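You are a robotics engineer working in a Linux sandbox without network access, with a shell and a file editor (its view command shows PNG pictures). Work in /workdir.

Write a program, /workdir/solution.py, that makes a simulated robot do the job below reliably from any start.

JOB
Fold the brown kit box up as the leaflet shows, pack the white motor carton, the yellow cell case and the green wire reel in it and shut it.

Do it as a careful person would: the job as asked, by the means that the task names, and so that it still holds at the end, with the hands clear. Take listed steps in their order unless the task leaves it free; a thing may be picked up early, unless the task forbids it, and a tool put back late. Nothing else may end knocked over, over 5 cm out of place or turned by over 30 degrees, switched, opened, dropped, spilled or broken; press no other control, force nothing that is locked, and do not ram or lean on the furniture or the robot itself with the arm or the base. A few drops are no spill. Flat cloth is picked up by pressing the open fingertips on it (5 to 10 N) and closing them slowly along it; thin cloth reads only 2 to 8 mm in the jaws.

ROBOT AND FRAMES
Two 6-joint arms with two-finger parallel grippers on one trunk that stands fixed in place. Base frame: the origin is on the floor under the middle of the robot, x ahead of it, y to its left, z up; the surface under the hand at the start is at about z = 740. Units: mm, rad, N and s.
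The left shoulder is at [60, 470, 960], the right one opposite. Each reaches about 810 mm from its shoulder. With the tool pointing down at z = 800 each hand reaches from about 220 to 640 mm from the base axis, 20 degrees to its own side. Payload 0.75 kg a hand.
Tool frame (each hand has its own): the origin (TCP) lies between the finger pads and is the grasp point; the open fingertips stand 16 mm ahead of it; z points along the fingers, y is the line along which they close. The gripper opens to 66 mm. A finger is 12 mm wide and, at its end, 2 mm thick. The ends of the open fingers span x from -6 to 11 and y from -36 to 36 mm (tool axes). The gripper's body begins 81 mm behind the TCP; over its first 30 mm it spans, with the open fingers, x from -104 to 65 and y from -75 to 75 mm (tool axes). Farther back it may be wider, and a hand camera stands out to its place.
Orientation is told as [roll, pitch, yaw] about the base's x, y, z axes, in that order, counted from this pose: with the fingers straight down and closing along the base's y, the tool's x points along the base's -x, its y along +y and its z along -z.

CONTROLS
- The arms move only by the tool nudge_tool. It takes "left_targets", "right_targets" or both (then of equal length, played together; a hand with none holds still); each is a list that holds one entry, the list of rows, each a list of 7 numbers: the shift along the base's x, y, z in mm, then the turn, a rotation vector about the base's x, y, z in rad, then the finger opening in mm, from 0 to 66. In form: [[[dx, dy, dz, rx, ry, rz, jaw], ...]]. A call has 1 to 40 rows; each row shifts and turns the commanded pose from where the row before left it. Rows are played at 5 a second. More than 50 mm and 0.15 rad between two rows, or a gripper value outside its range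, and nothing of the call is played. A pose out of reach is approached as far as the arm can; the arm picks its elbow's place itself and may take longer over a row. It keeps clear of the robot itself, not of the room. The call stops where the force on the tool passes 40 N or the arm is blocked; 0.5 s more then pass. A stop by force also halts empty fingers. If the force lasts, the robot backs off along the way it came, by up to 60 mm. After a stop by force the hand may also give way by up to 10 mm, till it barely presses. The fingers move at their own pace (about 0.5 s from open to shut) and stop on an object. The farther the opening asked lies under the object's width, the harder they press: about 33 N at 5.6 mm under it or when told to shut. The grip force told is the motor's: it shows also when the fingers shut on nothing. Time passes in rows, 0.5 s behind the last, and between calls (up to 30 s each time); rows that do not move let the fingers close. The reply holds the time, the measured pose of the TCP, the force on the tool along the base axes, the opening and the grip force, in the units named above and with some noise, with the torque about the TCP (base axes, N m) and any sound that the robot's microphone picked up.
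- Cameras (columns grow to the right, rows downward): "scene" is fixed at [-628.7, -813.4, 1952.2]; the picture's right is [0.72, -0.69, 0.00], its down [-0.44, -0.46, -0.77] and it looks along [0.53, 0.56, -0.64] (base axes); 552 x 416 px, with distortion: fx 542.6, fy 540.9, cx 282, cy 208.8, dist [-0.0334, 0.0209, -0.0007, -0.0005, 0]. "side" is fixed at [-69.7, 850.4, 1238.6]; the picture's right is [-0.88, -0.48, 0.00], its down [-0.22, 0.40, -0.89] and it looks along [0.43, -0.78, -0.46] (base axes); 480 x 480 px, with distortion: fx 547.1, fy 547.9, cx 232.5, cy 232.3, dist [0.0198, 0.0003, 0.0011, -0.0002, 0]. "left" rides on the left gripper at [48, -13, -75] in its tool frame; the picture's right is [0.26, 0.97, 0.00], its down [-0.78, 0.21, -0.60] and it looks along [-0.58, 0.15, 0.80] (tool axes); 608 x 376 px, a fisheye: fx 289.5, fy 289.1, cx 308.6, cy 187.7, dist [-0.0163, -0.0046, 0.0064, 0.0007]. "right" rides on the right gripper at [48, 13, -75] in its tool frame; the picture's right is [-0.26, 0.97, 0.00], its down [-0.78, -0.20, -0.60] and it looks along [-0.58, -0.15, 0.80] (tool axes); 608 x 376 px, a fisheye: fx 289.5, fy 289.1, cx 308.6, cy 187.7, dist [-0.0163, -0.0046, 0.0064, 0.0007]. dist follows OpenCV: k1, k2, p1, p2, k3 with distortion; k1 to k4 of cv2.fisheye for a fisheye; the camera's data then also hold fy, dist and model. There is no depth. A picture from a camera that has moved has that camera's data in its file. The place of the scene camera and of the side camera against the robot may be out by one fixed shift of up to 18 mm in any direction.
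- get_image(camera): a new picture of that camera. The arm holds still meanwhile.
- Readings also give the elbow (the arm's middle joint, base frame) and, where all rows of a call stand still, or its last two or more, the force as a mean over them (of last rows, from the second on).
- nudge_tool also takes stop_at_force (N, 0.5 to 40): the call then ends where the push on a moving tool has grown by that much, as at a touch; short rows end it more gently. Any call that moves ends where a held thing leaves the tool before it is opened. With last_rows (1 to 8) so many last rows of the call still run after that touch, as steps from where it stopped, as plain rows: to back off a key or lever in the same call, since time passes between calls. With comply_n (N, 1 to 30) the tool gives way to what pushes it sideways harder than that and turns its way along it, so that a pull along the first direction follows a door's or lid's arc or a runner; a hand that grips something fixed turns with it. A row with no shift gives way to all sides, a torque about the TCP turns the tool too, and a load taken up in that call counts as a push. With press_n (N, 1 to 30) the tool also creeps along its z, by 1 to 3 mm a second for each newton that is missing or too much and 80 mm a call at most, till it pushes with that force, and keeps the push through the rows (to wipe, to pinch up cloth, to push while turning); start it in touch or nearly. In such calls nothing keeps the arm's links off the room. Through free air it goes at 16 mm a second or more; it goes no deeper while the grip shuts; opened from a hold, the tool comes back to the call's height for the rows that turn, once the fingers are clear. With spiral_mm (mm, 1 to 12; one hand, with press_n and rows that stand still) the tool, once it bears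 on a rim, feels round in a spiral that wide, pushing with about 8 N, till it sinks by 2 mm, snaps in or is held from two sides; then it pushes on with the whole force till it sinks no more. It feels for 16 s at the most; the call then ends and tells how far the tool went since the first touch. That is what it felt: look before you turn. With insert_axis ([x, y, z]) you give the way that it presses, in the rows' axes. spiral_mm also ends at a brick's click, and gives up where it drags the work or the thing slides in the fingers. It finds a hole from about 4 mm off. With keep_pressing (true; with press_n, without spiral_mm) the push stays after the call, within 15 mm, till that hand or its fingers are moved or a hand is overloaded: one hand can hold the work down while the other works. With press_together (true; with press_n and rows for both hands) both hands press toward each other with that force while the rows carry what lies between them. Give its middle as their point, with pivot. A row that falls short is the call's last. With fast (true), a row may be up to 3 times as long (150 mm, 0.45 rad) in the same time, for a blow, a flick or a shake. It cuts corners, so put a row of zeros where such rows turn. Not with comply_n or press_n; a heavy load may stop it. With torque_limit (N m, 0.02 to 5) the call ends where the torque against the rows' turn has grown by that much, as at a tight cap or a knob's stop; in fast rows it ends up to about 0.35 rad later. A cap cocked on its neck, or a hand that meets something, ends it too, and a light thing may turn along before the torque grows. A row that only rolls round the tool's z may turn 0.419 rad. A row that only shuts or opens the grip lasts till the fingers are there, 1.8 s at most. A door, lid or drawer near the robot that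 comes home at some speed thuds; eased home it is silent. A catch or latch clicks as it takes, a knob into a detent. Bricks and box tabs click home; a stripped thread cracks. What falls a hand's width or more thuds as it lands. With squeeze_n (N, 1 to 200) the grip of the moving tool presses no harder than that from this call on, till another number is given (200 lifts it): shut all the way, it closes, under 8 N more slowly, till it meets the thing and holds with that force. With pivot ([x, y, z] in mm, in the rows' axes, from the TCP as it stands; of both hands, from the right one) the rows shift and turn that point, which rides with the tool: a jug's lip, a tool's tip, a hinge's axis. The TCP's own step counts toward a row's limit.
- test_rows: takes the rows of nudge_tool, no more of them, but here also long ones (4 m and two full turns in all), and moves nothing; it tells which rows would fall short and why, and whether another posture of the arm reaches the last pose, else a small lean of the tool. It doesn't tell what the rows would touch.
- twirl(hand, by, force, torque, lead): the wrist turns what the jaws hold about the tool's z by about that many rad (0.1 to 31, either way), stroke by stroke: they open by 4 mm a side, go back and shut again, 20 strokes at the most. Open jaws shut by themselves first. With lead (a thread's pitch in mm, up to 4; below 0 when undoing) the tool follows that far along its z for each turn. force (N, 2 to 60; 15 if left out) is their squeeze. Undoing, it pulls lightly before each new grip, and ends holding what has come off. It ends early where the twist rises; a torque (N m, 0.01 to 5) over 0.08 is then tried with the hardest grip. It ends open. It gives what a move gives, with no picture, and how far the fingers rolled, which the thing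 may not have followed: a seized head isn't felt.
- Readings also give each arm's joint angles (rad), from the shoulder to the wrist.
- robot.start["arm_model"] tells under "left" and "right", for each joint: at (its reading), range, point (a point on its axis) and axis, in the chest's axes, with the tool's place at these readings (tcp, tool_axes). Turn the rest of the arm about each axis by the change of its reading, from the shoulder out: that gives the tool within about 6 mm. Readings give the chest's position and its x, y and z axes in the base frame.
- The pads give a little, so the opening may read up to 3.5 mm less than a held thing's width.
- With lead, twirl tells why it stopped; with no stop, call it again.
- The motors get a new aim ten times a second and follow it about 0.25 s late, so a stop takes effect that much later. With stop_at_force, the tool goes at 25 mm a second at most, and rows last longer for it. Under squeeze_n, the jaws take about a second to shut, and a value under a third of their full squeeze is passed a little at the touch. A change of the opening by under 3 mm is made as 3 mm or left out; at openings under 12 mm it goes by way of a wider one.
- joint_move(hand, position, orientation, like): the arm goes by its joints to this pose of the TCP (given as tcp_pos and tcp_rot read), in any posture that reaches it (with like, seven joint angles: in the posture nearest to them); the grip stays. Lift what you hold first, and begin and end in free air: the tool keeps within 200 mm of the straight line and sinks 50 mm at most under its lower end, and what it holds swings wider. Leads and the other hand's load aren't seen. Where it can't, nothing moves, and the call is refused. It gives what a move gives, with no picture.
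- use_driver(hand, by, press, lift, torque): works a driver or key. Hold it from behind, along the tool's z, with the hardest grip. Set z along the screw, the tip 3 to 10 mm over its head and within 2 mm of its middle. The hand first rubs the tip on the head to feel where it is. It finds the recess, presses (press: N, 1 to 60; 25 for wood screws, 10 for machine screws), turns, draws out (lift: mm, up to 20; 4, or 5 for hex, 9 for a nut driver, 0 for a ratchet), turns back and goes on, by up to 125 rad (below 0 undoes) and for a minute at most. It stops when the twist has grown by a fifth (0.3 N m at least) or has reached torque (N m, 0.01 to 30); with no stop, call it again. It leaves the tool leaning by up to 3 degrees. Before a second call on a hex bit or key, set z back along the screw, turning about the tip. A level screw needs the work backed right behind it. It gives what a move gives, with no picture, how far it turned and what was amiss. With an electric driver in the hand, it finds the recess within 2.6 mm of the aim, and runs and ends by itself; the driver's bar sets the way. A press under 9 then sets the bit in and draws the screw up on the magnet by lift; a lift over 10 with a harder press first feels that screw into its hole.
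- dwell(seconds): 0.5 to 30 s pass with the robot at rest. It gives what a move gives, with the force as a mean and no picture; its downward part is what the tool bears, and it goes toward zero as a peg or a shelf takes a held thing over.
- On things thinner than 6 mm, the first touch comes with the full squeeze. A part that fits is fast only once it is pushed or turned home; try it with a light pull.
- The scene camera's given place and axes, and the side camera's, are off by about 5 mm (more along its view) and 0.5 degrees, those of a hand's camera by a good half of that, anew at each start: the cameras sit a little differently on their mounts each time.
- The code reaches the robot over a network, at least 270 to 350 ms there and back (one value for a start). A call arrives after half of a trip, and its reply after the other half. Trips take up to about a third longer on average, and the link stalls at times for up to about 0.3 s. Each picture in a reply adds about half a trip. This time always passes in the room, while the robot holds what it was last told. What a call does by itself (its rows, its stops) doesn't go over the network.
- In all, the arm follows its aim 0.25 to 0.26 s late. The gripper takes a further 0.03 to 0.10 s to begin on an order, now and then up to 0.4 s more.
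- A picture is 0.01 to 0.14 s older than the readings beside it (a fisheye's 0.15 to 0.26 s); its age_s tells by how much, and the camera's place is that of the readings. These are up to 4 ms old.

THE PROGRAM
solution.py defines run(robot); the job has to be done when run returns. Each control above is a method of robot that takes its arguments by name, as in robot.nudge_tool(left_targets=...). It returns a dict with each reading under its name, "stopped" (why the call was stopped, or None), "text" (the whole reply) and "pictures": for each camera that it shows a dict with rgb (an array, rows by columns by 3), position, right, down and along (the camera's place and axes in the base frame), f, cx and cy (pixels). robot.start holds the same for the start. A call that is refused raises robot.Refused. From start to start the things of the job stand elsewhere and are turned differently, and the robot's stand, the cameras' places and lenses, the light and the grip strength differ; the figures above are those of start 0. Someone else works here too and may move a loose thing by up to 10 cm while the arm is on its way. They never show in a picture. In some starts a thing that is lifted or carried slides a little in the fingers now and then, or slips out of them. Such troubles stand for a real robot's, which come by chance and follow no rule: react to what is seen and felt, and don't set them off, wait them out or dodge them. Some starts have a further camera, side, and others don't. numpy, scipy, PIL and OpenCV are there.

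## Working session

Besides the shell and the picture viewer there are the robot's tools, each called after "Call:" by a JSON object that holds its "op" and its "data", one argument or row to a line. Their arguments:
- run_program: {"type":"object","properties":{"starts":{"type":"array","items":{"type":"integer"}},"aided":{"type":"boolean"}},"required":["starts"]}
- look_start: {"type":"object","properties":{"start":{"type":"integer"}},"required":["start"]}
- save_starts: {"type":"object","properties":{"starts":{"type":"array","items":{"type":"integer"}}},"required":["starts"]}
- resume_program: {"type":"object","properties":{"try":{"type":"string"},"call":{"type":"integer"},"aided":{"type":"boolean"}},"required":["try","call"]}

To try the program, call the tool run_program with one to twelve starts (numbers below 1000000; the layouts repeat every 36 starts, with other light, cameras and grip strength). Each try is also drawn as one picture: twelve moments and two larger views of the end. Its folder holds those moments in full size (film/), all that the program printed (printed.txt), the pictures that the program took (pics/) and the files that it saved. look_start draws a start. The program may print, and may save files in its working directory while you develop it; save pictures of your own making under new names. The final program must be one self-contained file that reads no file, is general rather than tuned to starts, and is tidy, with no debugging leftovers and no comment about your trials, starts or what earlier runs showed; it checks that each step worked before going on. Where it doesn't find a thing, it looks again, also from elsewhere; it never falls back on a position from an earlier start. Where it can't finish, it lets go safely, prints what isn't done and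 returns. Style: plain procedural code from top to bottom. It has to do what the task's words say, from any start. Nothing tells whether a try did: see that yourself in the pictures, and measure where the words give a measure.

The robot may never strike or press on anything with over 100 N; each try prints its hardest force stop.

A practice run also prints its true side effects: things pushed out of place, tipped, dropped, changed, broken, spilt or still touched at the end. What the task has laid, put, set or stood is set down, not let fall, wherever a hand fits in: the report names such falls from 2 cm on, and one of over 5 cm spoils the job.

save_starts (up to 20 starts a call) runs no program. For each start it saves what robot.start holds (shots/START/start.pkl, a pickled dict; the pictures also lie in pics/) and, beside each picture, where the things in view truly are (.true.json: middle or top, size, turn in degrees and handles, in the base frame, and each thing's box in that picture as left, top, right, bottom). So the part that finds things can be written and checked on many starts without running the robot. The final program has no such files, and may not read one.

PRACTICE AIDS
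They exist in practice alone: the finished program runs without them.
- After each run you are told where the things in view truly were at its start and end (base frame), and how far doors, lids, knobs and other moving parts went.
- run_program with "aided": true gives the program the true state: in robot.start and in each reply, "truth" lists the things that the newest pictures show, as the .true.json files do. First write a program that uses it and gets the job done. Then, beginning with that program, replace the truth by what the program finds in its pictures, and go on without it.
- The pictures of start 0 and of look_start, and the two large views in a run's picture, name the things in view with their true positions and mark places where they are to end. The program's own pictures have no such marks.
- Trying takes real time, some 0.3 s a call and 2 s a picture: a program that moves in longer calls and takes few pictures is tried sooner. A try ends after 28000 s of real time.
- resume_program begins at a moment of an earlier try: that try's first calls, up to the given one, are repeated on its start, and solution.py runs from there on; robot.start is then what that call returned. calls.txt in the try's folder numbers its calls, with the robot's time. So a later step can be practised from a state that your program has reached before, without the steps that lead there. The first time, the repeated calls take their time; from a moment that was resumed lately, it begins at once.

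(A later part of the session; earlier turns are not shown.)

```bash
cd /workdir; ls; ls src dev; wc -l src/* good_121.py final.py; cat solution.py
```

```text
cache
dev
final.py
geo.py
good_121.py
m.png
m2.png
pics
runs
shots
solution.py
src
start0
summ.py
dev:
N
__pycache__
ang.sh
base.py
boxm.py
cache.py
cal2.py
cal3.py
cal4.py
cal5.py
cam.py
coll.py
crop.py
ctl.py
dry.py
dry2.py
e.py
e1.py
e2.py
ed.py
ev.py
ev.sh
evb.py
fing.py
fk1.py
fk2.py
fk3.py
fl_eval.py
flatfit.py
fpred.py
fr.py
harness.py
it.py
it2.py
l.sh
l2.sh
l3.sh
layouts.py
lb.py
lg.py
ll.sh
looks.py
mk_flaps.py
mock.py
off.py
ov.py
p6_old.txt
pins2.py
pins3.py
pinsearch.py
prim.py
prim_055.py
prim_old.py
reach.py
resid.py
rf.py
rob.py
s.sh
sf.py
sf2.py
sheet.py
sight.pkl
solution_resume_backup.py
src_ctx12
src_ctx13
src_ctx14
src_ctx15
src_ctx16
src_ctx17
src_ctx18
src_ctx19
src_good121
t.py
trim.py
trim2.py
trim3.py
trim4.py
trim5.py
trim6.py
wrapper.py
ws.py
x1.py
x13.py
x20.py

src:
p1_head.py
p2_move.py
p3_see.py
p4_find.py
p5_look.py
p6_fold.py
p7_pack.py
p8_run.py
   146 src/p1_head.py
   168 src/p2_move.py
   292 src/p3_see.py
    58 src/p4_find.py
   192 src/p5_look.py
   369 src/p6_fold.py
   210 src/p7_pack.py
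   118 src/p8_run.py
  1494 good_121.py
  1553 final.py
  4600 total
import sys; sys.path.insert(0,'/workdir/dev')
import harness
harness.angles=lambda b,t=None:' '.join(f"{n}={b[n]:.0f}"+(f"/{t[n]:.0f}" if t else '') for n in ('back','lid','wing+','wing-','flap'))
def run(robot): harness.go(robot,'',('123',445),lambda: harness.ex('''
N=('back','lid','wing+','wing-','flap')
H['cam']='scene'
bring_to(LID_WORK)
H['split']=12
fold_wing('wing+',(135,32),130)
H['split']=0
look('back','wing+')
H['split']=5
fold_lid_flap()
H['split']=0
look('back','flap')
H['split']=12
fold_wing('wing-',(96,64),130)
H['split']=0
look('back','wing-')
bring_to(TRAY)
pack()
shut()
'''))
```

```bash
cd /workdir; cp solution.py dev/resume_wrapper_445.py; cp good_121.py solution.py; cat src/p1_head.py src/p2_move.py
```

```text
"""Fold the kit box, pack the motor carton, the cell case and the wire reel in it, and shut it.

Lengths are in mm, forces in N and the box's angles in degrees. The box frame has its origin under the middle of the
box's bottom, +Y toward the lid and z up from the table. The hand cameras do all the looking.
"""
from itertools import product

import cv2
import numpy as np
from scipy.ndimage import binary_fill_holes
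from scipy.optimize import least_squares
from scipy.spatial.transform import Rotation

TABLE = 740.0
SIDE = {'left': 1, 'right': -1}
OTHER = {'left': 'right', 'right': 'left'}
TIP = np.array([3.0, 0.0, 16.0])                        # midway between the fingertips, in the tool frame
JOINT_LOW = np.array([-3.04, -1.80, 0.05, -3.04, -1.82, -3.04])
JOINT_HIGH = np.array([3.02, 1.19, 3.07, 3.02, 2.16, 3.02])
STIFFNESS = np.array([130, 200, 600, 36, 100, 25.0])    # N m for each rad
SAG = np.array([0, 3, 1.55, 12.8, 8.1, 60]) / 1000      # rad for each N m of the arm's weight
DEAD_BAND = np.array([2.4, 7.6, 6.3, 1.75, 3.7, 3.4]) / 1000    # rad by which friction lets a joint trail its command
LOADED_BAND = np.array([0, 1.48, 0.17, 0, 0, 0]) / 1000         # and so much more for each N m that it bears

LINK = {}       # the robot, its last reply, and whether left and right are swapped for a box that lies end for end
ARM = {}        # for each hand: its commanded pose, its aim and its calibration
BOX = {}        # the box's place (x, y, yaw) and the angle of each crease
ITEM = {}       # for each item on the table: x, y, yaw


class Trouble(Exception):
    """A step did not work."""


# ---------------------------------------------------------------- geometry and kinematics

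def turn(axis, degrees):
    c, s = np.cos(np.radians(degrees)), np.sin(np.radians(degrees))
    return np.array({'x': [[1, 0, 0], [0, c, -s], [0, s, c]], 'y': [[c, 0, s], [0, 1, 0], [-s, 0, c]],
                     'z': [[c, -s, 0], [s, c, 0], [0, 0, 1]]}[axis])


def rotation(vector):
    return cv2.Rodrigues(np.asarray(vector, float))[0]


def rotvec(matrix):
    return Rotation.from_matrix(matrix).as_rotvec()


def unit(v):
    return np.asarray(v, float) / (np.linalg.norm(v, axis=-1, keepdims=True) + 1e-9)


def heading(degrees):
    return np.array([np.cos(np.radians(degrees)), np.sin(np.radians(degrees))])


def wrapped(degrees):
    return (degrees + 180) % 360 - 180


def lean(toward, tilt, roll=0):
    """Fingers down, tilted toward a heading. At roll 0 they close across it and the camera looks along it."""
    return turn('z', toward) @ turn('y', 180 - tilt) @ turn('z', roll)


def between(keys, steps):
    """Rows that lead through the given keys, so many steps from each to the next."""
    keys = np.array(keys, float)
    times = np.linspace(0, len(keys) - 1, (len(keys) - 1) * steps + 1)[1:]
    return np.array([np.interp(times, np.arange(len(keys)), column) for column in keys.T]).T


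def shoulder(hand):
    return np.array([60.0, 470.0 * SIDE[hand], 960.0])


def chain(hand, q):
    """The TCP, the tool's axes, and a point and an axis for each joint."""
    s, d = -SIDE[hand], np.degrees(q)
    base = turn('z', s * d[0])
    upper = base @ turn('y', d[1])
    fore = upper @ turn('y', d[2])
    twist = fore @ turn('z', s * d[3])
    tool = twist @ turn('y', d[4]) @ turn('z', s * d[5])
    elbow = shoulder(hand) + upper @ [60, 0, 300]
    wrist = elbow + fore @ [0, 0, 300]
    points = np.array([shoulder(hand), shoulder(hand), elbow, wrist, wrist, wrist])
    axes = np.array([s * base[:, 2], base[:, 1], base[:, 1], s * fore[:, 2], twist[:, 1], s * tool[:, 2]])
    return wrist + 199.7 * tool[:, 2], tool, points, axes


def forward(hand, q):
    return chain(hand, q)[:2]


def inverse(hand, tcp, axes, like=None):
    """Joint angles for a pose of the TCP, or None out of reach."""
    s, upper, bend = -SIDE[hand], np.hypot(60, 300), np.arctan2(60, 300)
    wrist = tcp - 199.7 * axes[:, 2] - shoulder(hand)
    far = np.linalg.norm(wrist)
    at_shoulder = (far ** 2 + upper ** 2 - 300 ** 2) / (2 * far * upper)
    at_elbow = (far ** 2 - upper ** 2 - 300 ** 2) / (2 * upper * 300)
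    if max(abs(at_shoulder), abs(at_elbow)) > 1:
        return None
    q1 = np.arctan2(wrist[1], wrist[0])
    q2 = np.arctan2(np.hypot(*wrist[:2]), wrist[2]) - np.arccos(at_shoulder) - bend
    q3 = np.arccos(at_elbow) + bend
    m = (turn('z', np.degrees(q1)) @ turn('y', np.degrees(q2 + q3))).T @ axes
    q = np.array([s * q1, q2, q3, s * np.arctan2(m[1, 2], m[0, 2]), np.arccos(np.clip(m[2, 2], -1, 1)),
                  s * np.arctan2(m[2, 1], -m[2, 0])])
    flipped = np.r_[q[:3], q[3] - np.copysign(np.pi, q[3]), -q[4], q[5] - np.copysign(np.pi, q[5])]
    return flipped if like is not None and np.abs(flipped - like).sum() < np.abs(q - like).sum() else q


def joint_torques(hand, q, force, at):
    """Torques that a force at a point of the tool takes."""
    tcp, tool, points, axes = chain(hand, q)
    return (np.cross(tcp + tool @ at - points, force) * axes).sum(1) / 1000


def weight(hand, q):
    """The torque of the arm's own weight on each joint."""
    _, tool, points, axes = chain(hand, q)
    links = (((points[1] + points[2]) / 2, 0.8, 2), ((points[2] + points[3]) / 2, 0.9, 3),
             (points[3] + 110 * tool[:, 2] - 12 * tool[:, 0], 1.1, 6))
    return sum((np.cross(middle - points, [0, 0, -9.81 * mass]) * axes).sum(1) * (np.arange(6) < bearers)
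               for middle, mass, bearers in links) / 1000


def comfortable(hand, tip, axes):
    """Whether the arm takes this pose well clear of its limits and of a straight wrist."""
    q = inverse(hand, tip - axes @ TIP, axes)
    return q is not None and q[1] < 1.15 and q[2] > 0.42 and abs(q[3]) < 1.7 and 0.3 < q[4] < 2.05 and abs(q[5]) < 2.9


def eased(hand, tip, axes, pitch=1.09):
    """The pose, leant away from the shoulder as far as it takes to keep the upper arm's pitch within this bound."""
    across, strains = np.cross(unit((tip - shoulder(hand)) * [1, 1, 0]), [0, 0, 1]), []
    while len(strains) < 45 and 0 not in strains:
        leant = rotation(across * np.radians(len(strains))) @ axes
        q = inverse(hand, tip - leant @ TIP, leant)
        strains.append(9 if q is None else max(q[1] - pitch, 0.62 - q[2], 0))
    return tip, rotation(across * np.radians(np.argmin(strains))) @ axes


# ---------------------------------------------------------------- moving the arms

def call(control, **arguments):
    """Calls the robot and keeps its readings and the sounds that it has picked up, which may come with any reply."""
    reply = getattr(LINK['robot'], control)(**arguments)
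    LINK['reply'] = {**LINK['reply'], **reply}
    LINK['heard'] += str(reply.get('heard', ''))
    return reply


def real(hand):
    return hand if LINK['mirror'] > 0 else OTHER[hand]


def joints(hand):
    return np.delete(np.array(LINK['reply'][real(hand) + '_joint angles'], float), 2)


def gap(hand):
    return float(np.clip(LINK['reply'][real(hand) + '_finger_gap'], 0, 66))


def tip_pose(hand, q):
    """The true place of the fingertips and the tool's true axes at these joint readings."""
    tcp, axes = forward(hand, q + ARM[hand]['calibration'][:6])
    return tcp + axes @ TIP, axes


def aim(hand):
    return tip_pose(hand, ARM[hand]['q'])


def reset_command(hand):
    """After a stop the robot commands the pose it stands in; the next free moves correct what is left."""
    q = joints(hand)
    ARM[hand].update(q=q, command=forward(hand, q - 0.85 * SAG * weight(hand, q)), push=np.zeros(3), rests=0)


def take_over(mirror):
    """Starts afresh. With mirror -1 the program works in the room's mirror image, with the hands swapped."""
    LINK['mirror'] = mirror
    for hand in SIDE:
        ARM[hand] = {'calibration': np.zeros(12), 'way': np.zeros(6), 'jaw': 66, 'brightest': -9, 'load': None}
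        reset_command(hand)


def command_row(hand, tip, axes, jaw, push=(0, 0, 0), at=TIP):
    """A row that brings the fingertips truly there and pushes so at a point of the tool, for all the arm's give."""
    arm, push = ARM[hand], np.array(push, float)
    offsets = arm['calibration'][:6]
    q = inverse(hand, tip - axes @ TIP, axes, arm['q'] + offsets)
    if q is None or (q - offsets < JOINT_LOW).any() or (q - offsets > JOINT_HIGH).any():
        raise Trouble(f'the {real(hand)} hand cannot reach the place')
    step = q - offsets - arm['q'] + 0.25 * joint_torques(hand, q, push - arm['push'], at) / STIFFNESS
    moved = np.clip(np.abs(step) / 0.0015, 0, 1)
    way = (1 - moved) * arm['way'] + moved * np.sign(step)
    arm.update(q=q - offsets, way=way, push=push, jaw=jaw, last=(tip, axes, jaw, push, at))
    own = weight(hand, q)
    band = DEAD_BAND + LOADED_BAND * np.abs(own - joint_torques(hand, q, push, at))
    if push[2] < -7:    # a firm press has to outweigh the shoulder's friction while that joint lifts
        push = push + [0, 0, 800 * min(0, way[1]) * STIFFNESS[1] * band[1] / np.hypot(*(tip - shoulder(hand))[:2])]
    lead = band * way + joint_torques(hand, q, push, at) / STIFFNESS - SAG * own
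    (old_tcp, old_axes), (tcp, tool) = arm['command'], forward(hand, arm['q'] + lead)
    shift, spin = tcp - old_tcp, rotvec(tool @ old_axes.T)
    shift, spin = unit(shift) * min(np.linalg.norm(shift), 49), unit(spin) * min(np.linalg.norm(spin), 0.148)
    arm['command'] = old_tcp + shift, rotation(spin) @ old_axes
    m = LINK['mirror']
    return np.r_[shift * [1, m, 1], spin * [m, 1, m], jaw].tolist()


def has_eased_off():
    """Whether a hand that should press hard hardly presses: overloaded between two calls, the robot lets up untold."""
    return any(ARM[hand]['push'][2] < -18 and LINK['reply'][real(hand) + '_force'][2] < 6 for hand in SIDE)


def follow(paths, **options):
    """Plays each hand's path of (tip, axes, jaw[, push[, at]]); a shorter path holds its end."""
    count = max(len(path) for path in paths.values())
    paths = {hand: (path + path[-1:] * count)[:count] for hand, path in paths.items()}
    for start in range(0, count, 40):
        kept = {hand: dict(ARM[hand]) for hand in paths}
        try:
            rows = {real(hand) + '_targets': [[command_row(hand, *pose) for pose in path[start:start + 40]]]
                    for hand, path in paths.items()}
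            if 'would fall short' in call('test_rows', **rows)['text']:
                raise Trouble('a pose is out of reach')
            reply = call('nudge_tool', **rows, **options)
        except (Trouble, LINK['robot'].Refused) as why:
            ARM.update(kept)
            raise Trouble(str(why)) from None
        stop = (reply['stopped'] or 'out of reach' in reply['text'] and 'a pose was out of reach'
                or has_eased_off() and 'the robot has eased off')
        if stop:
            for hand in SIDE:
                reset_command(hand)
            if 'left the tool' not in stop:
                raise Trouble(stop)
            played = start + int(stop.split('row ')[1].split()[0])
            return follow({hand: paths[hand][min(played, count - 1):] if hand in paths else [ARM[hand]['last']]
                           for hand in SIDE}, **options)


def straight(start, end, jaw, twist=0.1):
    """A straight path between two poses."""
    shift, spin = end[0] - start[0], rotvec(end[1] @ start[1].T)
    count = int(max(np.linalg.norm(shift) / 35, np.linalg.norm(spin) / twist)) + 1
    return [(start[0] + shift * k, rotation(spin * k) @ start[1], jaw) for k in np.arange(1, count + 1) / count]


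def swing(hand, start, end, jaw):
    """A free path whose turn follows the joints, so that the wrist never wraps round."""
    first = inverse(hand, start[0] - start[1] @ TIP, start[1], ARM[hand]['q'])
    last = inverse(hand, end[0] - end[1] @ TIP, end[1])
    if first is None or last is None:
        raise Trouble(f'the {real(hand)} hand cannot reach the place')
    poses = [forward(hand, first + (last - first) * k)[1] for k in np.linspace(0, 1, 9)]
    spin = sum(np.linalg.norm(rotvec(a @ b.T)) for a, b in zip(poses, poses[1:]))
    count = int(max(np.linalg.norm(end[0] - start[0]) / 35, spin / 0.11)) + 1
    return [(start[0] + (end[0] - start[0]) * k, forward(hand, first + (last - first) * k)[1], jaw)
            for k in np.arange(1, count + 1) / count]


def correct_command(hand, before):
    """Learns from where a free hand has come to rest: a little from each joint that moved, all from a large error."""
    arm, q = ARM[hand], joints(hand)
    error = q - arm['q']
    arm['rests'] = 1 if np.linalg.norm(tip_pose(hand, q)[0] - aim(hand)[0]) > 13 else arm['rests'] + 1
    if arm['rests'] > 1:
        telling = (np.abs(arm['way']) > 0.9) & (np.abs(q - before) > 0.001)
        error = np.clip(error, -0.02, 0.02) * telling / min(arm['rests'], 4)
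    (tcp, axes), (wanted, wanted_axes) = forward(hand, arm['q'] + error), forward(hand, arm['q'])
    arm['command'] = arm['command'][0] + tcp - wanted, axes @ wanted_axes.T @ arm['command'][1]


def travel(goals, height=845):
    """Takes each hand up, over and down to its (tip, axes, jaw)."""
    paths, before = {}, {hand: joints(hand) for hand in goals}
    for hand, (tip, axes, jaw, *_) in goals.items():
        here = aim(hand)
        above = eased(hand, np.r_[here[0][:2], max(here[0][2], height)], here[1])
        over = eased(hand, np.r_[tip[:2], max(tip[2], height)], axes)
        path = straight(here, above, ARM[hand]['jaw']) + swing(hand, above, over, jaw)
        path += straight(over, (tip, axes), jaw)
        path = [here] + [(*eased(hand, *step[:2]), step[2]) for step in path[:-1]] + path[-1:] * 2
        paths[hand] = [step for a, b in zip(path, path[1:]) for step in straight(a, b, b[2], 0.135)]
    follow(paths)
    for hand in goals:
        correct_command(hand, before[hand])


def lift(hand, rise=60, jaw=None):
    """Takes a hand straight up, after the fingers have had time to move."""
    tip, axes = aim(hand)
    jaw = ARM[hand]['jaw'] if jaw is None else jaw
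    follow({hand: [(*eased(hand, tip + [0, 0, z], axes), jaw) for z in (0, 0, 6, rise / 3 + 4, rise * 2 / 3, rise)]})


def watching(hand, spot, toward, tilt, distance, roll=0):
    """The hand's pose from which its camera sees a spot of the table in the part that the open fingers leave free."""
    axes = lean(toward, tilt, roll)
    eye = np.r_[spot[:2], TABLE] - axes @ turn('y', -14) @ [0, 0, distance]
    return (*eased(hand, eye + axes @ (TIP - [48, 0, -75]), axes), 66)


def take_picture(hand):
    return make_view(hand, call('get_image', camera=real(hand))['pictures'][real(hand)])
```

```bash
cd /workdir; cat src/p6_fold.py
```

```text
# ---------------------------------------------------------------- folding

WORK = {'x': 408.0, 'y': 64.0, 'yaw': 180.0}        # where the side walls and the lid are raised
FRONT_WORK = {'x': 432.0, 'y': 42.0, 'yaw': 180.0}  # where the ears are folded and the front wall is rolled
LID_WORK = {'x': 420.0, 'y': -20.0, 'yaw': 122.0}   # where the raised lid's flap and wings are folded
TRAY = {'x': 454.0, 'y': 15.0, 'yaw': 90.0}         # where the tray is packed and shut, its lid toward the robot

# For each flap: the hand that bends it and its lean, a point of its crease, its outward heading, its length, and
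# the place and the lean of the other hand, which holds the blank down.
FLAPS = {'side+': ('right', (-90, 4), (86.5, 56), 0, 49, (-60, -20), (90, 36, -50)),
         'side-': ('left', (90, 8), (-86.5, -66), 180, 49, (54, 10), (-90, 34, -45)),
         'inner': ('left', (180, 3), (0, -147.4), -90, 45.6, (0, 25), (-90, 35, -82))}

# The grips on the tray's walls: the hand, its place and its lean, and the wall's thickness.
GRIPS = {'upright': ('left', (50, -88), (180, 4), 10), 'front': ('left', (50, -88), (180, 26), 10),
         'side+': ('left', (86.5, -30), (-90, 20), 3), 'side-': ('right', (-86.5, -30), (-90, 20), 3)}


def pose(tip, axes, jaw, push=(0, 0, 0), at=TIP):
    """A pose of a path, given in the box frame."""
    return world(tip), turned(axes), jaw, turned(np.array(push, float)), at


def fingertips(hand):
    """Where they are, in the box frame."""
    return local(tip_pose(hand, joints(hand))[0])


def lies_at(goal, within):
    """Whether the box lies within so many mm of a place; a degree of yaw counts as 3.6 mm."""
    errors = BOX['x'] - goal['x'], BOX['y'] - goal['y'], 3.6 * wrapped(BOX['yaw'] - goal['yaw'])
    return np.abs(errors).max() < within


def drag_blank(goal):
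    """Slides the blank to a place under the shut fingertips of both hands."""
    def finger(hand, spot, z, force=0, drag=(0, 0, 0)):
        leant = eased(hand, world([*spot, z]), lean(-80 * SIDE[hand], 10, 90 * SIDE[hand]))
        return (*leant, 0, force * (0.55 * np.array(drag) - [0, 0, 1]))

    def awkward(hand, spot):
        """Prefers the middle of the bottom or of the lid, over the table and within easy reach."""
        tip = world([*spot, 0])
        far = np.hypot(*(tip - shoulder(hand))[:2])
        return abs(spot[0]) + abs(spot[1] - 87 + 122 * SIDE[hand]) + 5 * max(0, 330 - tip[0]) + 3 * max(0, far - 590)

    spots = {hand: min(((x, y) for x in range(-60, 61, 15) for y in ys), key=lambda spot: awkward(hand, spot))
             for hand, ys in (('left', (-35, -65, -115) if BOX['side+'] < 40 else (-25,)), ('right', (150, 180, 210)))}
    for hand in SIDE:
        travel({hand: finger(hand, spots[hand], 25)})
    follow({hand: [finger(hand, spots[hand], *key) for key in ((14,), (7,), (3, 3), (3, 7), (3, 7))] for hand in SIDE},
           squeeze_n=200)
    paths = {hand: [] for hand in SIDE}
    for place in poses_between(dict(BOX), goal):
        before = {hand: world([*spots[hand], 3]) for hand in SIDE}
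        BOX.update(place)
        for hand in SIDE:
            paths[hand].append(finger(hand, spots[hand], 3, 7, unit(world([*spots[hand], 3]) - before[hand])))
    follow({hand: paths[hand] + paths[hand][-1:] * 2 + [finger(hand, spots[hand], z) for z in (3, 12, 40, 70)]
            for hand in SIDE})


def pin(hand, spot, leaning, force):
    """Holds the blank down with shut fingertips."""
    axes = eased(hand, world([*spot, 3]), turned(lean(*leaning)))[1]
    travel({hand: (world([*spot, 25]), axes, 0)})
    follow({hand: [(world([*spot, z]), axes, 0, (0, 0, -push))
                   for z, push in ((14, 0), (7, 0), (3, 0), (3, 4), (3, 8), (3, force), (3, force))]}, squeeze_n=200)


def start_flap(name):
    """Breaks the crease of a flat flap: one pad pushes on its edge, then the hand pinches it and rolls inward."""
    hand, leaning, crease, outward, length, held, _ = FLAPS[name]
    frame, apart, most = turn('z', outward), length + 16, 36 if name == 'inner' else 24
    to_holder = unit(np.r_[held - length * heading(outward) - crease, 0])

    def at(roll, clear=0, rise=0, inward=0, down=0, jaw=16):
        """The inner fingertip 16 mm inside the crease and the outer one at the edge, the lower one on its ground."""
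        rolled = frame @ turn('y', -roll)
        half, axes = rolled @ [apart / 2, 0, 0], rolled @ frame.T @ lean(*leaning)
        z = max(3, -apart * heading(roll)[1]) + 5 * heading(leaning[1])[1] + rise
        return pose(np.r_[crease, z] + frame @ [clear - 16, 0, 0] + half, axes, min(length + jaw, 66),
                    inward * to_holder - [0, 0, down], TIP + axes.T @ half * np.clip(-roll / 2 - 1.3, -1, 1))

    travel({hand: at(-6, 0, 105)})
    glance(hand)
    travel({hand: at(-6, 9, 25)})
    follow({hand: [at(-6, 9, rise, 0, down) for rise, down in ((14, 0), (8, 0), (3, 0), (0, 3), (0, 6), (0, 8))]
            + [at(-6, clear, 0, 3, 8) for clear in (7, 5, 3, 1, 0)]
            + [at(-6, 0, 0, inward, 8) for inward in (4, 5.5, 7, 8, 8)]}, squeeze_n=200)
    if (fingertips(hand) - local(aim(hand)[0]))[:2] @ heading(outward) > 5:
        raise Trouble(f'a finger is caught short of the {name} panel')
    follow({hand: [at(roll, 0, 0, 7.5, down) for roll, down in ((-4.5, 8), (-3, 9), (-2, 11))]
            + [at(-1.2, 0, 0, 7.5, 14, jaw) for jaw in (16, 1, 1, 1, 1)]
            + [at(roll, 0, 0, 7.5, 14, 1) for roll in np.r_[0:most:1.5, most, most]]}, squeeze_n=14)
    if LINK['reply'][real(hand) + '_gripper_force'] < 4:
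        raise Trouble(f'the {name} panel slipped from the fingers')
    BOX[name] = 13
    follow({hand: [at(most * (1 + 2 * share) / 3, 0, 0, 7.5 * share, 14 * share, 1) for share in (0.8, 0.5, 0.2, 0)]
            + [at(most / 3, clear, rise, 0, 0, 22) for clear, rise in ((0, 1), (0, 1), (3, 3), (8, 8), (10, 22))]})


def overbend(angle):
    """How far a crease has to be bent to come to rest at this angle."""
    return angle / 0.6 + 12


def bend_flap(name, peak, attempt):
    """One pad bends a flap over to the peak angle, while the other hand holds the blank."""
    hand, leaning, crease, outward, length, _, _ = FLAPS[name]
    frame, origin = turn('z', outward), np.r_[crease, 1.5]
    rolled = frame @ turn('y', 6)
    axes = rolled @ frame.T @ lean(*leaning)

    def at(angle, clear=0, share=1, rise=0):
        """The outer pad on the flap at this angle, or clear outside it, with a share of the force that it takes."""
        (c, s), arm, apart = heading(angle), length - 8, np.interp(angle, [40, 95], [60, 18])
        if angle < 90:
            x, z = length * c + 1.5 * s, max(length * s - 1.5 * c - 8, -1)
            push = [-share * np.interp(angle, [30, 70], [9, 3.5]), 0, 0]
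        else:
            x, z = arm * c + 1.5 * s, arm * s - 1.5 * c
            force = share * ((1.25 * angle + 22) / arm + (length > 45) * np.interp(angle, [125, 145], [0, 8]))
            push = [-force * s, 0, force * c]
        half = rolled @ [apart / 2, 0, 0]
        return pose(origin + frame @ [x + clear, 0, z + 5 * heading(leaning[1])[1] + rise] - half, axes, apart,
                    frame @ push, TIP + axes.T @ half)

    pin(OTHER[hand], *FLAPS[name][5:], 20)
    if BOX[name] < 20 + 20 * (attempt % 2):
        start_flap(name)
    first, angles = BOX[name], np.r_[12:36:3, 36:130:6, 130:peak:2, peak, peak]
    travel({hand: at(first, 10, 0, 25)}, TABLE + (30 if first == 13 else 105))
    approach = ((10, 0, 14), (10, 0, 6), (9, 0, 1), (6, 0, 0), (3, 0, 0), (0, 0.1, 0), (0, 0.3, 0))
    bend = [at(angle, 0, min(1, 0.3 + (angle - first) / 16)) for angle in angles if first < angle <= peak]
    follow({hand: [at(first, *key) for key in approach] + bend}, squeeze_n=200)
    call('dwell', seconds=2)
    BOX[name] = 0.6 * (peak - 12)
    BOX.update({ear: -38 for ear in PANELS if PANELS[ear][0] == name})
    back = 95 if peak > 130 else 0.6 * peak
    follow({hand: [at(angle, 0, (angle - back) / (peak - back)) for angle in np.linspace(peak, back, 9)[1:]]
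            + [at(back, clear, 0, rise) for clear, rise in ((6, 0), (10, 2), (11, 12), (11, 30), (11, 55))]})
    lift(OTHER[hand], 70)


def fold_ear(name, peak):
    """Pinches an ear of an upright side wall from above and turns it in."""
    sx, sy = 1 if name[-1] == '+' else -1, -1 if name.startswith('front') else 1
    hand, radius = ('left', 42) if sy < 0 else ('right', 39)
    pin(OTHER[hand], (0, 225 if sy < 0 else -165), (100 * sy, 10, 90 * sy), 8)

    def at(angle, jaw, z=30):
        tip = np.array([86.5 * sx, 88 * sy, 0]) + turn('z', angle * sx * sy) @ [0, sy * radius, z]
        return (*eased(hand, world(tip), turned(lean((90 + max(angle, -10)) * sx * sy, 0))), jaw)

    found, first = np.clip(BOX[name], -30, 90), np.clip(BOX[name], -10, 90)
    travel({hand: at(found, 56, 70)})
    follow({hand: [at(found, 56, z) for z in (55, 42, 30, 30)] + [at(first, jaw) for jaw in (50, 30, 0, 0, 0)]},
           squeeze_n=200)
    if not 1 < gap(hand) < 8:
        raise Trouble(f'the {name} panel is not between the fingers')
    follow({hand: [at(angle, 0) for angle in np.r_[np.linspace(first, peak, 24)[1:], peak]]})
    call('dwell', seconds=2)
    BOX[name] = 88
    follow({hand: [at(angle, 0) for angle in np.linspace(peak, 88, 9)[1:]]
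            + [at(88, 24, z) for z in (30, 30, 45, 65, 90)]})
    lift(OTHER[hand])


def astride(inside, z, tilt, apart, inward=0, down=0, jaw=None):
    """The left hand over the front wall: its inner fingertip so far inside the crease, the hand leaning out by tilt."""
    rolled = turn('x', tilt)
    half, axes = rolled @ [0, apart / 2, 0], rolled @ lean(180, 3)
    jaw = apart if jaw is None else jaw
    return pose([-45, inside - 91.5, z] - half, axes, jaw, (0, inward, -down), TIP + axes.T @ half)


def pinch_wall(z):
    """Closes the left fingers on the front wall and its inner wall at this height."""
    closing = (18, 19), (15, 16), (12, 13), *[(8.4, 10)] * 4
    follow({'left': [astride(inside, z, 0, apart, 0, 3, 0) for inside, apart in closing]})


def press_tabs(y):
    """The left hand holds the front wall closed and the right presses on its top. Tells whether the tabs went home."""
    def ridge(z, force=0):
        return world([66, y, z]) + 2 * np.sign(axes[2, 1]) * axes[:, 1], axes, 0, (0, 0, -force)

    axes, home = eased('right', world([66, y, 52]), turned(lean(225, 32, -90)), 1.0)[1], False
    travel({'right': ridge(72)}, 812)
    follow({'right': [ridge(*key) for key in ((66,), (62,), (58,), (56, 4), (55, 8), (54, 12), (53, 16))],
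            'left': [astride(8.4, 19, 0, 10, 0, 3, 0)]}, squeeze_n=8)
    top = fingertips('right')[2]
    try:
        for force in (24, 28, 31, 33):
            if 'click' not in LINK['heard'] and fingertips('right')[2] > 46:
                follow({'right': [ridge(52, force - less) for less in (3, 1, 0)],
                        'left': [astride(8.4, 17, 0, 10, 0, 10, 0)]})
        entered = 'click' in LINK['heard'] or 46 < fingertips('right')[2] < top - 2.8
        follow({'left': [astride(8.4, 17, 0, 10, 0, 0, jaw) for jaw in (0, 12, 12, 15, 15)], 'right': [ridge(52, 24)]})
        if entered:     # the tabs go all the way only once the wall is let go
            follow({'right': [ridge(51, force) for force in (23, 26, 28, 28, 28)]})
            home = True
    except Trouble as why:
        print(f'pressing the tabs home: {why}')
    follow({'right': [ridge(*key) for key in ((53, 12), (55, 4), (60,), (68,), (78,))],
            'left': [astride(8.4, 19, 0, 10, jaw=15)]})
    for hand in SIDE:
        correct_command(hand, joints(hand))
    return home


def roll_front():
    """Raises the front wall, rolls its inner wall over the ears, pinches both and presses the tabs home."""
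    pin('right', *FLAPS['inner'][5:], 20)
    LINK['heard'] = ''
    if BOX['front'] + BOX['inner'] < 22:
        start_flap('inner')
    if BOX['front'] < 30:   # the shut fingers push the wall up from under its edge and open on the way over it
        rise = [(-120, 12, 31, 0, 0, 0), (-109, 2.5, 31, 0, 0, 0), (-105, 2.5, 31, 0, 1, 0), (-98, 6, 33, 0, 3, 0),
                (-90, 22, 35, 0, 3, 0), (-79, 40, 35, 0, 2, 0), (-60, 55, 35, 0, 2, 0), (-38, 63, 35, 0, 1, 0),
                (-30, 67, 35, 30, 1, 0), (-22, 70, 35, 62, 1, 0), (0, 70, 35, 62, 1, 0), (16, 68, 35, 62, 1, 1),
                (31, 62, 35, 55, 2, 2)]
    else:                   # the outer finger sets the wall upright while the inner one stays clear above it
        rise = [(-14, 92, 45, 66, 0, 0), (-8, 80, 45, 66, 0, 0), (12, 80, 45, 66, 1, 0), (28, 80, 45, 66, 3, 0),
                (43, 80, 45, 66, 4, 0), (41, 67, 38, 55, 4, 1)]
    roll = [(35, 54, 30, 44, 2, 4), (34, 44, 22, 39.5, 0, 7), (31, 35, 17, 35, 0, 7), (25, 27, 10, 28, 0, 5),
            (20, 22, 4, 22, 0, 3)]
    travel({'left': astride(*rise[0])})
    BOX.update(front=52, top=39, inner=78)
    follow({'left': [astride(*key) for key in between(rise + roll, 3)]}, squeeze_n=200)
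    pinch_wall(20)
    lift('right', 75)
    for z in (12, 9):       # a weak grip needs the longer lever near the inner wall's edge
        if gap('left') > 13:
            follow({'left': [astride(20, height, 0, 24, 0, 2) for height in np.linspace(20, z, 4)]})
            pinch_wall(z)
            call('dwell', seconds=4)
    if not 5 < gap('left') < 13:
        raise Trouble('the inner wall did not close')
    follow({'left': [astride(8.4, 19, 0, 10, 0, 3, 0)] * 2}, squeeze_n=8)
    for y in fingertips('left')[1] + np.array([1.3, -2.2, -5.5, 4.5]):
        if press_tabs(y) or 'click' in LINK['heard'] and press_tabs(y):
            BOX.update(front=90, top=92, inner=87)
            break
    follow({'left': [astride(8.4, z, 0, 10, jaw=jaw) for z, jaw in ((20, 30), (20, 50), (40, 50), (65, 50), (85, 50))]},
           squeeze_n=200)
    lift('right')


def on_lid(back, lid, along, outside=0):
    """A point so far along the lid and outside it, with the back wall and the lid at these angles."""
    c, s = heading(back + lid)
    return np.r_[0, [91.5, 1.5] + 49.1 * heading(back) + along * np.array([c, s]) + outside * np.array([s, -c])]


def tipped(point, angle):
    """A point of the tray, with the tray tipped about the foot of its front wall."""
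    return turn('x', angle) @ np.add(point, [0, 93, 0]) - [0, 93, 0]


def on_wall(grip, z=22, jaw=0, angle=0):
    """A hand astride a wall of the tray, with the tray tipped by this angle."""
    _, spot, leaning, _ = GRIPS[grip]
    return pose(tipped([*spot, z], angle), turn('x', angle) @ lean(*leaning), jaw)


def take_wall(grip, squeeze):
    hand, _, _, thickness = GRIPS[grip]
    travel({hand: on_wall(grip, 75, 36)})
    keys = (58, 36), (40, 36), (28, 34), (22, 20), *[(22, 0)] * 5
    follow({hand: [on_wall(grip, z, jaw) for z, jaw in keys]}, squeeze_n=squeeze)
    if not 0.4 * thickness < gap(hand) < thickness + 5:
        raise Trouble('the wall is not between the fingers')


def leave_wall(grip):
    follow({GRIPS[grip][0]: [on_wall(grip, z, 28) for z in (22, 22, 22, 40, 60, 85)]}, squeeze_n=200)


def raise_lid():
    """Tips the tray by its front wall so that a finger gets under the lid, and creases back wall and lid upward."""
    def under(angle, back, lid, clear=0):
        tilt = np.interp(angle + back + lid, [30, 80], [45, 35])
        slope = max(angle + back + lid, 114 - tilt)
        edge = tipped(on_lid(back, lid, 213, 1.5), angle)
        return pose(edge + np.r_[-10, (clear + 2) * heading(slope - 90) - 18 * heading(slope)], lean(-105, tilt, 90), 0)

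    take_wall('upright', 22)
    follow({'left': [on_wall('upright', angle=angle) for angle in np.linspace(0, 22, 8)]})
    travel({'right': under(22, -6, -3, 35)}, 900)
    keys = between([(22, -6, -3, 35), (22, -6, -3, 0), (22, 6, 4, 0), (18, 22, 10, 0), (10, 42, 12, 0), (3, 66, 12, 0),
                    (0, 90, 14, 0), (0, 90, 28, 0), (0, 90, 41, 0)], 4)
    follow({'right': [under(*key) for key in keys], 'left': [on_wall('upright', angle=key[0]) for key in keys]})
    BOX.update(back=38, lid=15)
    follow({'right': [under(0, *key) for key in between([(90, 41, 0), (72, 30, 0), (52, 18, 0), (44, 16, 45)], 4)]})
    lift('right')
    leave_wall('upright')


def at_lid(point, axes, jaw):
    """A pose given in the raised lid's frame. The hands hold the lid a little high, lest they flatten its creases."""
    back, lid = BOX['back'] + 5, BOX['lid']
    return pose(on_lid(back, lid, 0) + turn('x', back + lid) @ point, turn('x', back + lid) @ axes, jaw)


def on_wing(name, along, slant, angle, radius, jaw):
    """The jaws round a wing that stands at this angle, the fingertips so far along its crease and so far from it."""
    s = 1 if name[-1] == '+' else -1
    folded = turn('y', -s * angle)
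    return at_lid([82 * s, along, 0] + folded @ [s * radius, 0, 0], folded @ lean(-90 - s * slant, 90, -90 * s), jaw)


def pinch_wing(name, along, slant, angle, radius):
    """Closes the right fingers on a wing of the raised lid, coming from beyond its edge."""
    travel({'right': on_wing(name, along, slant, angle, 62, 66)}, 1020)
    keys = between([(62, 66), (radius, 66), (radius, 0), (radius, 0)], 4)
    follow({'right': [on_wing(name, along, slant, angle, *key) for key in keys]}, squeeze_n=200)
    if not 1 < gap('right') < 8:
        raise Trouble(f'the {name} panel is not between the fingers')


def fold_wing(name, grip, peak):
    """Pinches a wing of the raised lid and turns it in, while the other hand holds the tray down."""
    first = np.clip(BOX[name], 0, 70)
    pin('left', (0, -45), (100, 14, -90), 10)
    pinch_wing(name, *grip, first, 20)
    follow({'right': [on_wing(name, *grip, angle, 20, 0) for angle in np.r_[np.linspace(first, peak, 34)[1:], peak]]})
    call('dwell', seconds=2)
    BOX[name] = 75
    follow({'right': [on_wing(name, *grip, angle, 20, 0) for angle in np.linspace(peak, 75, 14)[1:]]
            + [on_wing(name, *grip, 75, radius, 30) for radius in (20, 20, 30, 42, 56)]})
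    for hand in SIDE:
        lift(hand, 70)


def fold_lid_flap():
    """The right hand holds the lid across its flat wing; the left pushes the flap round and shuts its jaws on both."""
    def pushing(keys):
        """In each key the front fingertip stands so far beyond the crease and before the lid."""
        return [at_lid([0, 173 + out, front - jaw / 2], lean(-134, 90, 90), jaw) for out, front, jaw in keys]

    pinch_wing('wing-', 118, 75, 0, -12)
    keys = [(62, -16, 0), (27, -16, 0), (27, -4, 0), (26, 8, 14), (22, 19, 28), (12, 27, 42), (0, 30, 42),
            (-13, 29, 42), (-25, 28, 40), (-30, 29, 34), (-31, 18, 20), (-31, 4, 0), (-31, 4, 0)]
    travel({'left': pushing(keys)[0]}, 1020)
    follow({'left': pushing(between(keys, 3))}, squeeze_n=15)
    call('dwell', seconds=2)
    if 4 < gap('left') < 16:
        BOX['flap'] = 98
    follow({'left': pushing(between([keys[-1], (-31, 24, 30), (-31, 52, 66), (-20, 52, 66), (40, 52, 66)], 4))},
           squeeze_n=200)
    follow({'right': [on_wing('wing-', 118, 75, 0, radius, 56) for radius in (-12, -12, -12, 10, 40, 66)]})
    for hand in SIDE:
        lift(hand, 70)


def slide_tray(goal):
    """Slides the tray by its front wall, or by a side wall where that is out of reach."""
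    grips = [grip for grip in ('front', 'side+', 'side-') if comfortable(GRIPS[grip][0], *on_wall(grip)[:2])]
    grip, path = (grips + ['front'])[0], []
    take_wall(grip, 12)
    for place in poses_between(dict(BOX), goal, 14):
        BOX.update(place)
        path.append(on_wall(grip))
    follow({GRIPS[grip][0]: path + path[-1:]})
    leave_wall(grip)
```

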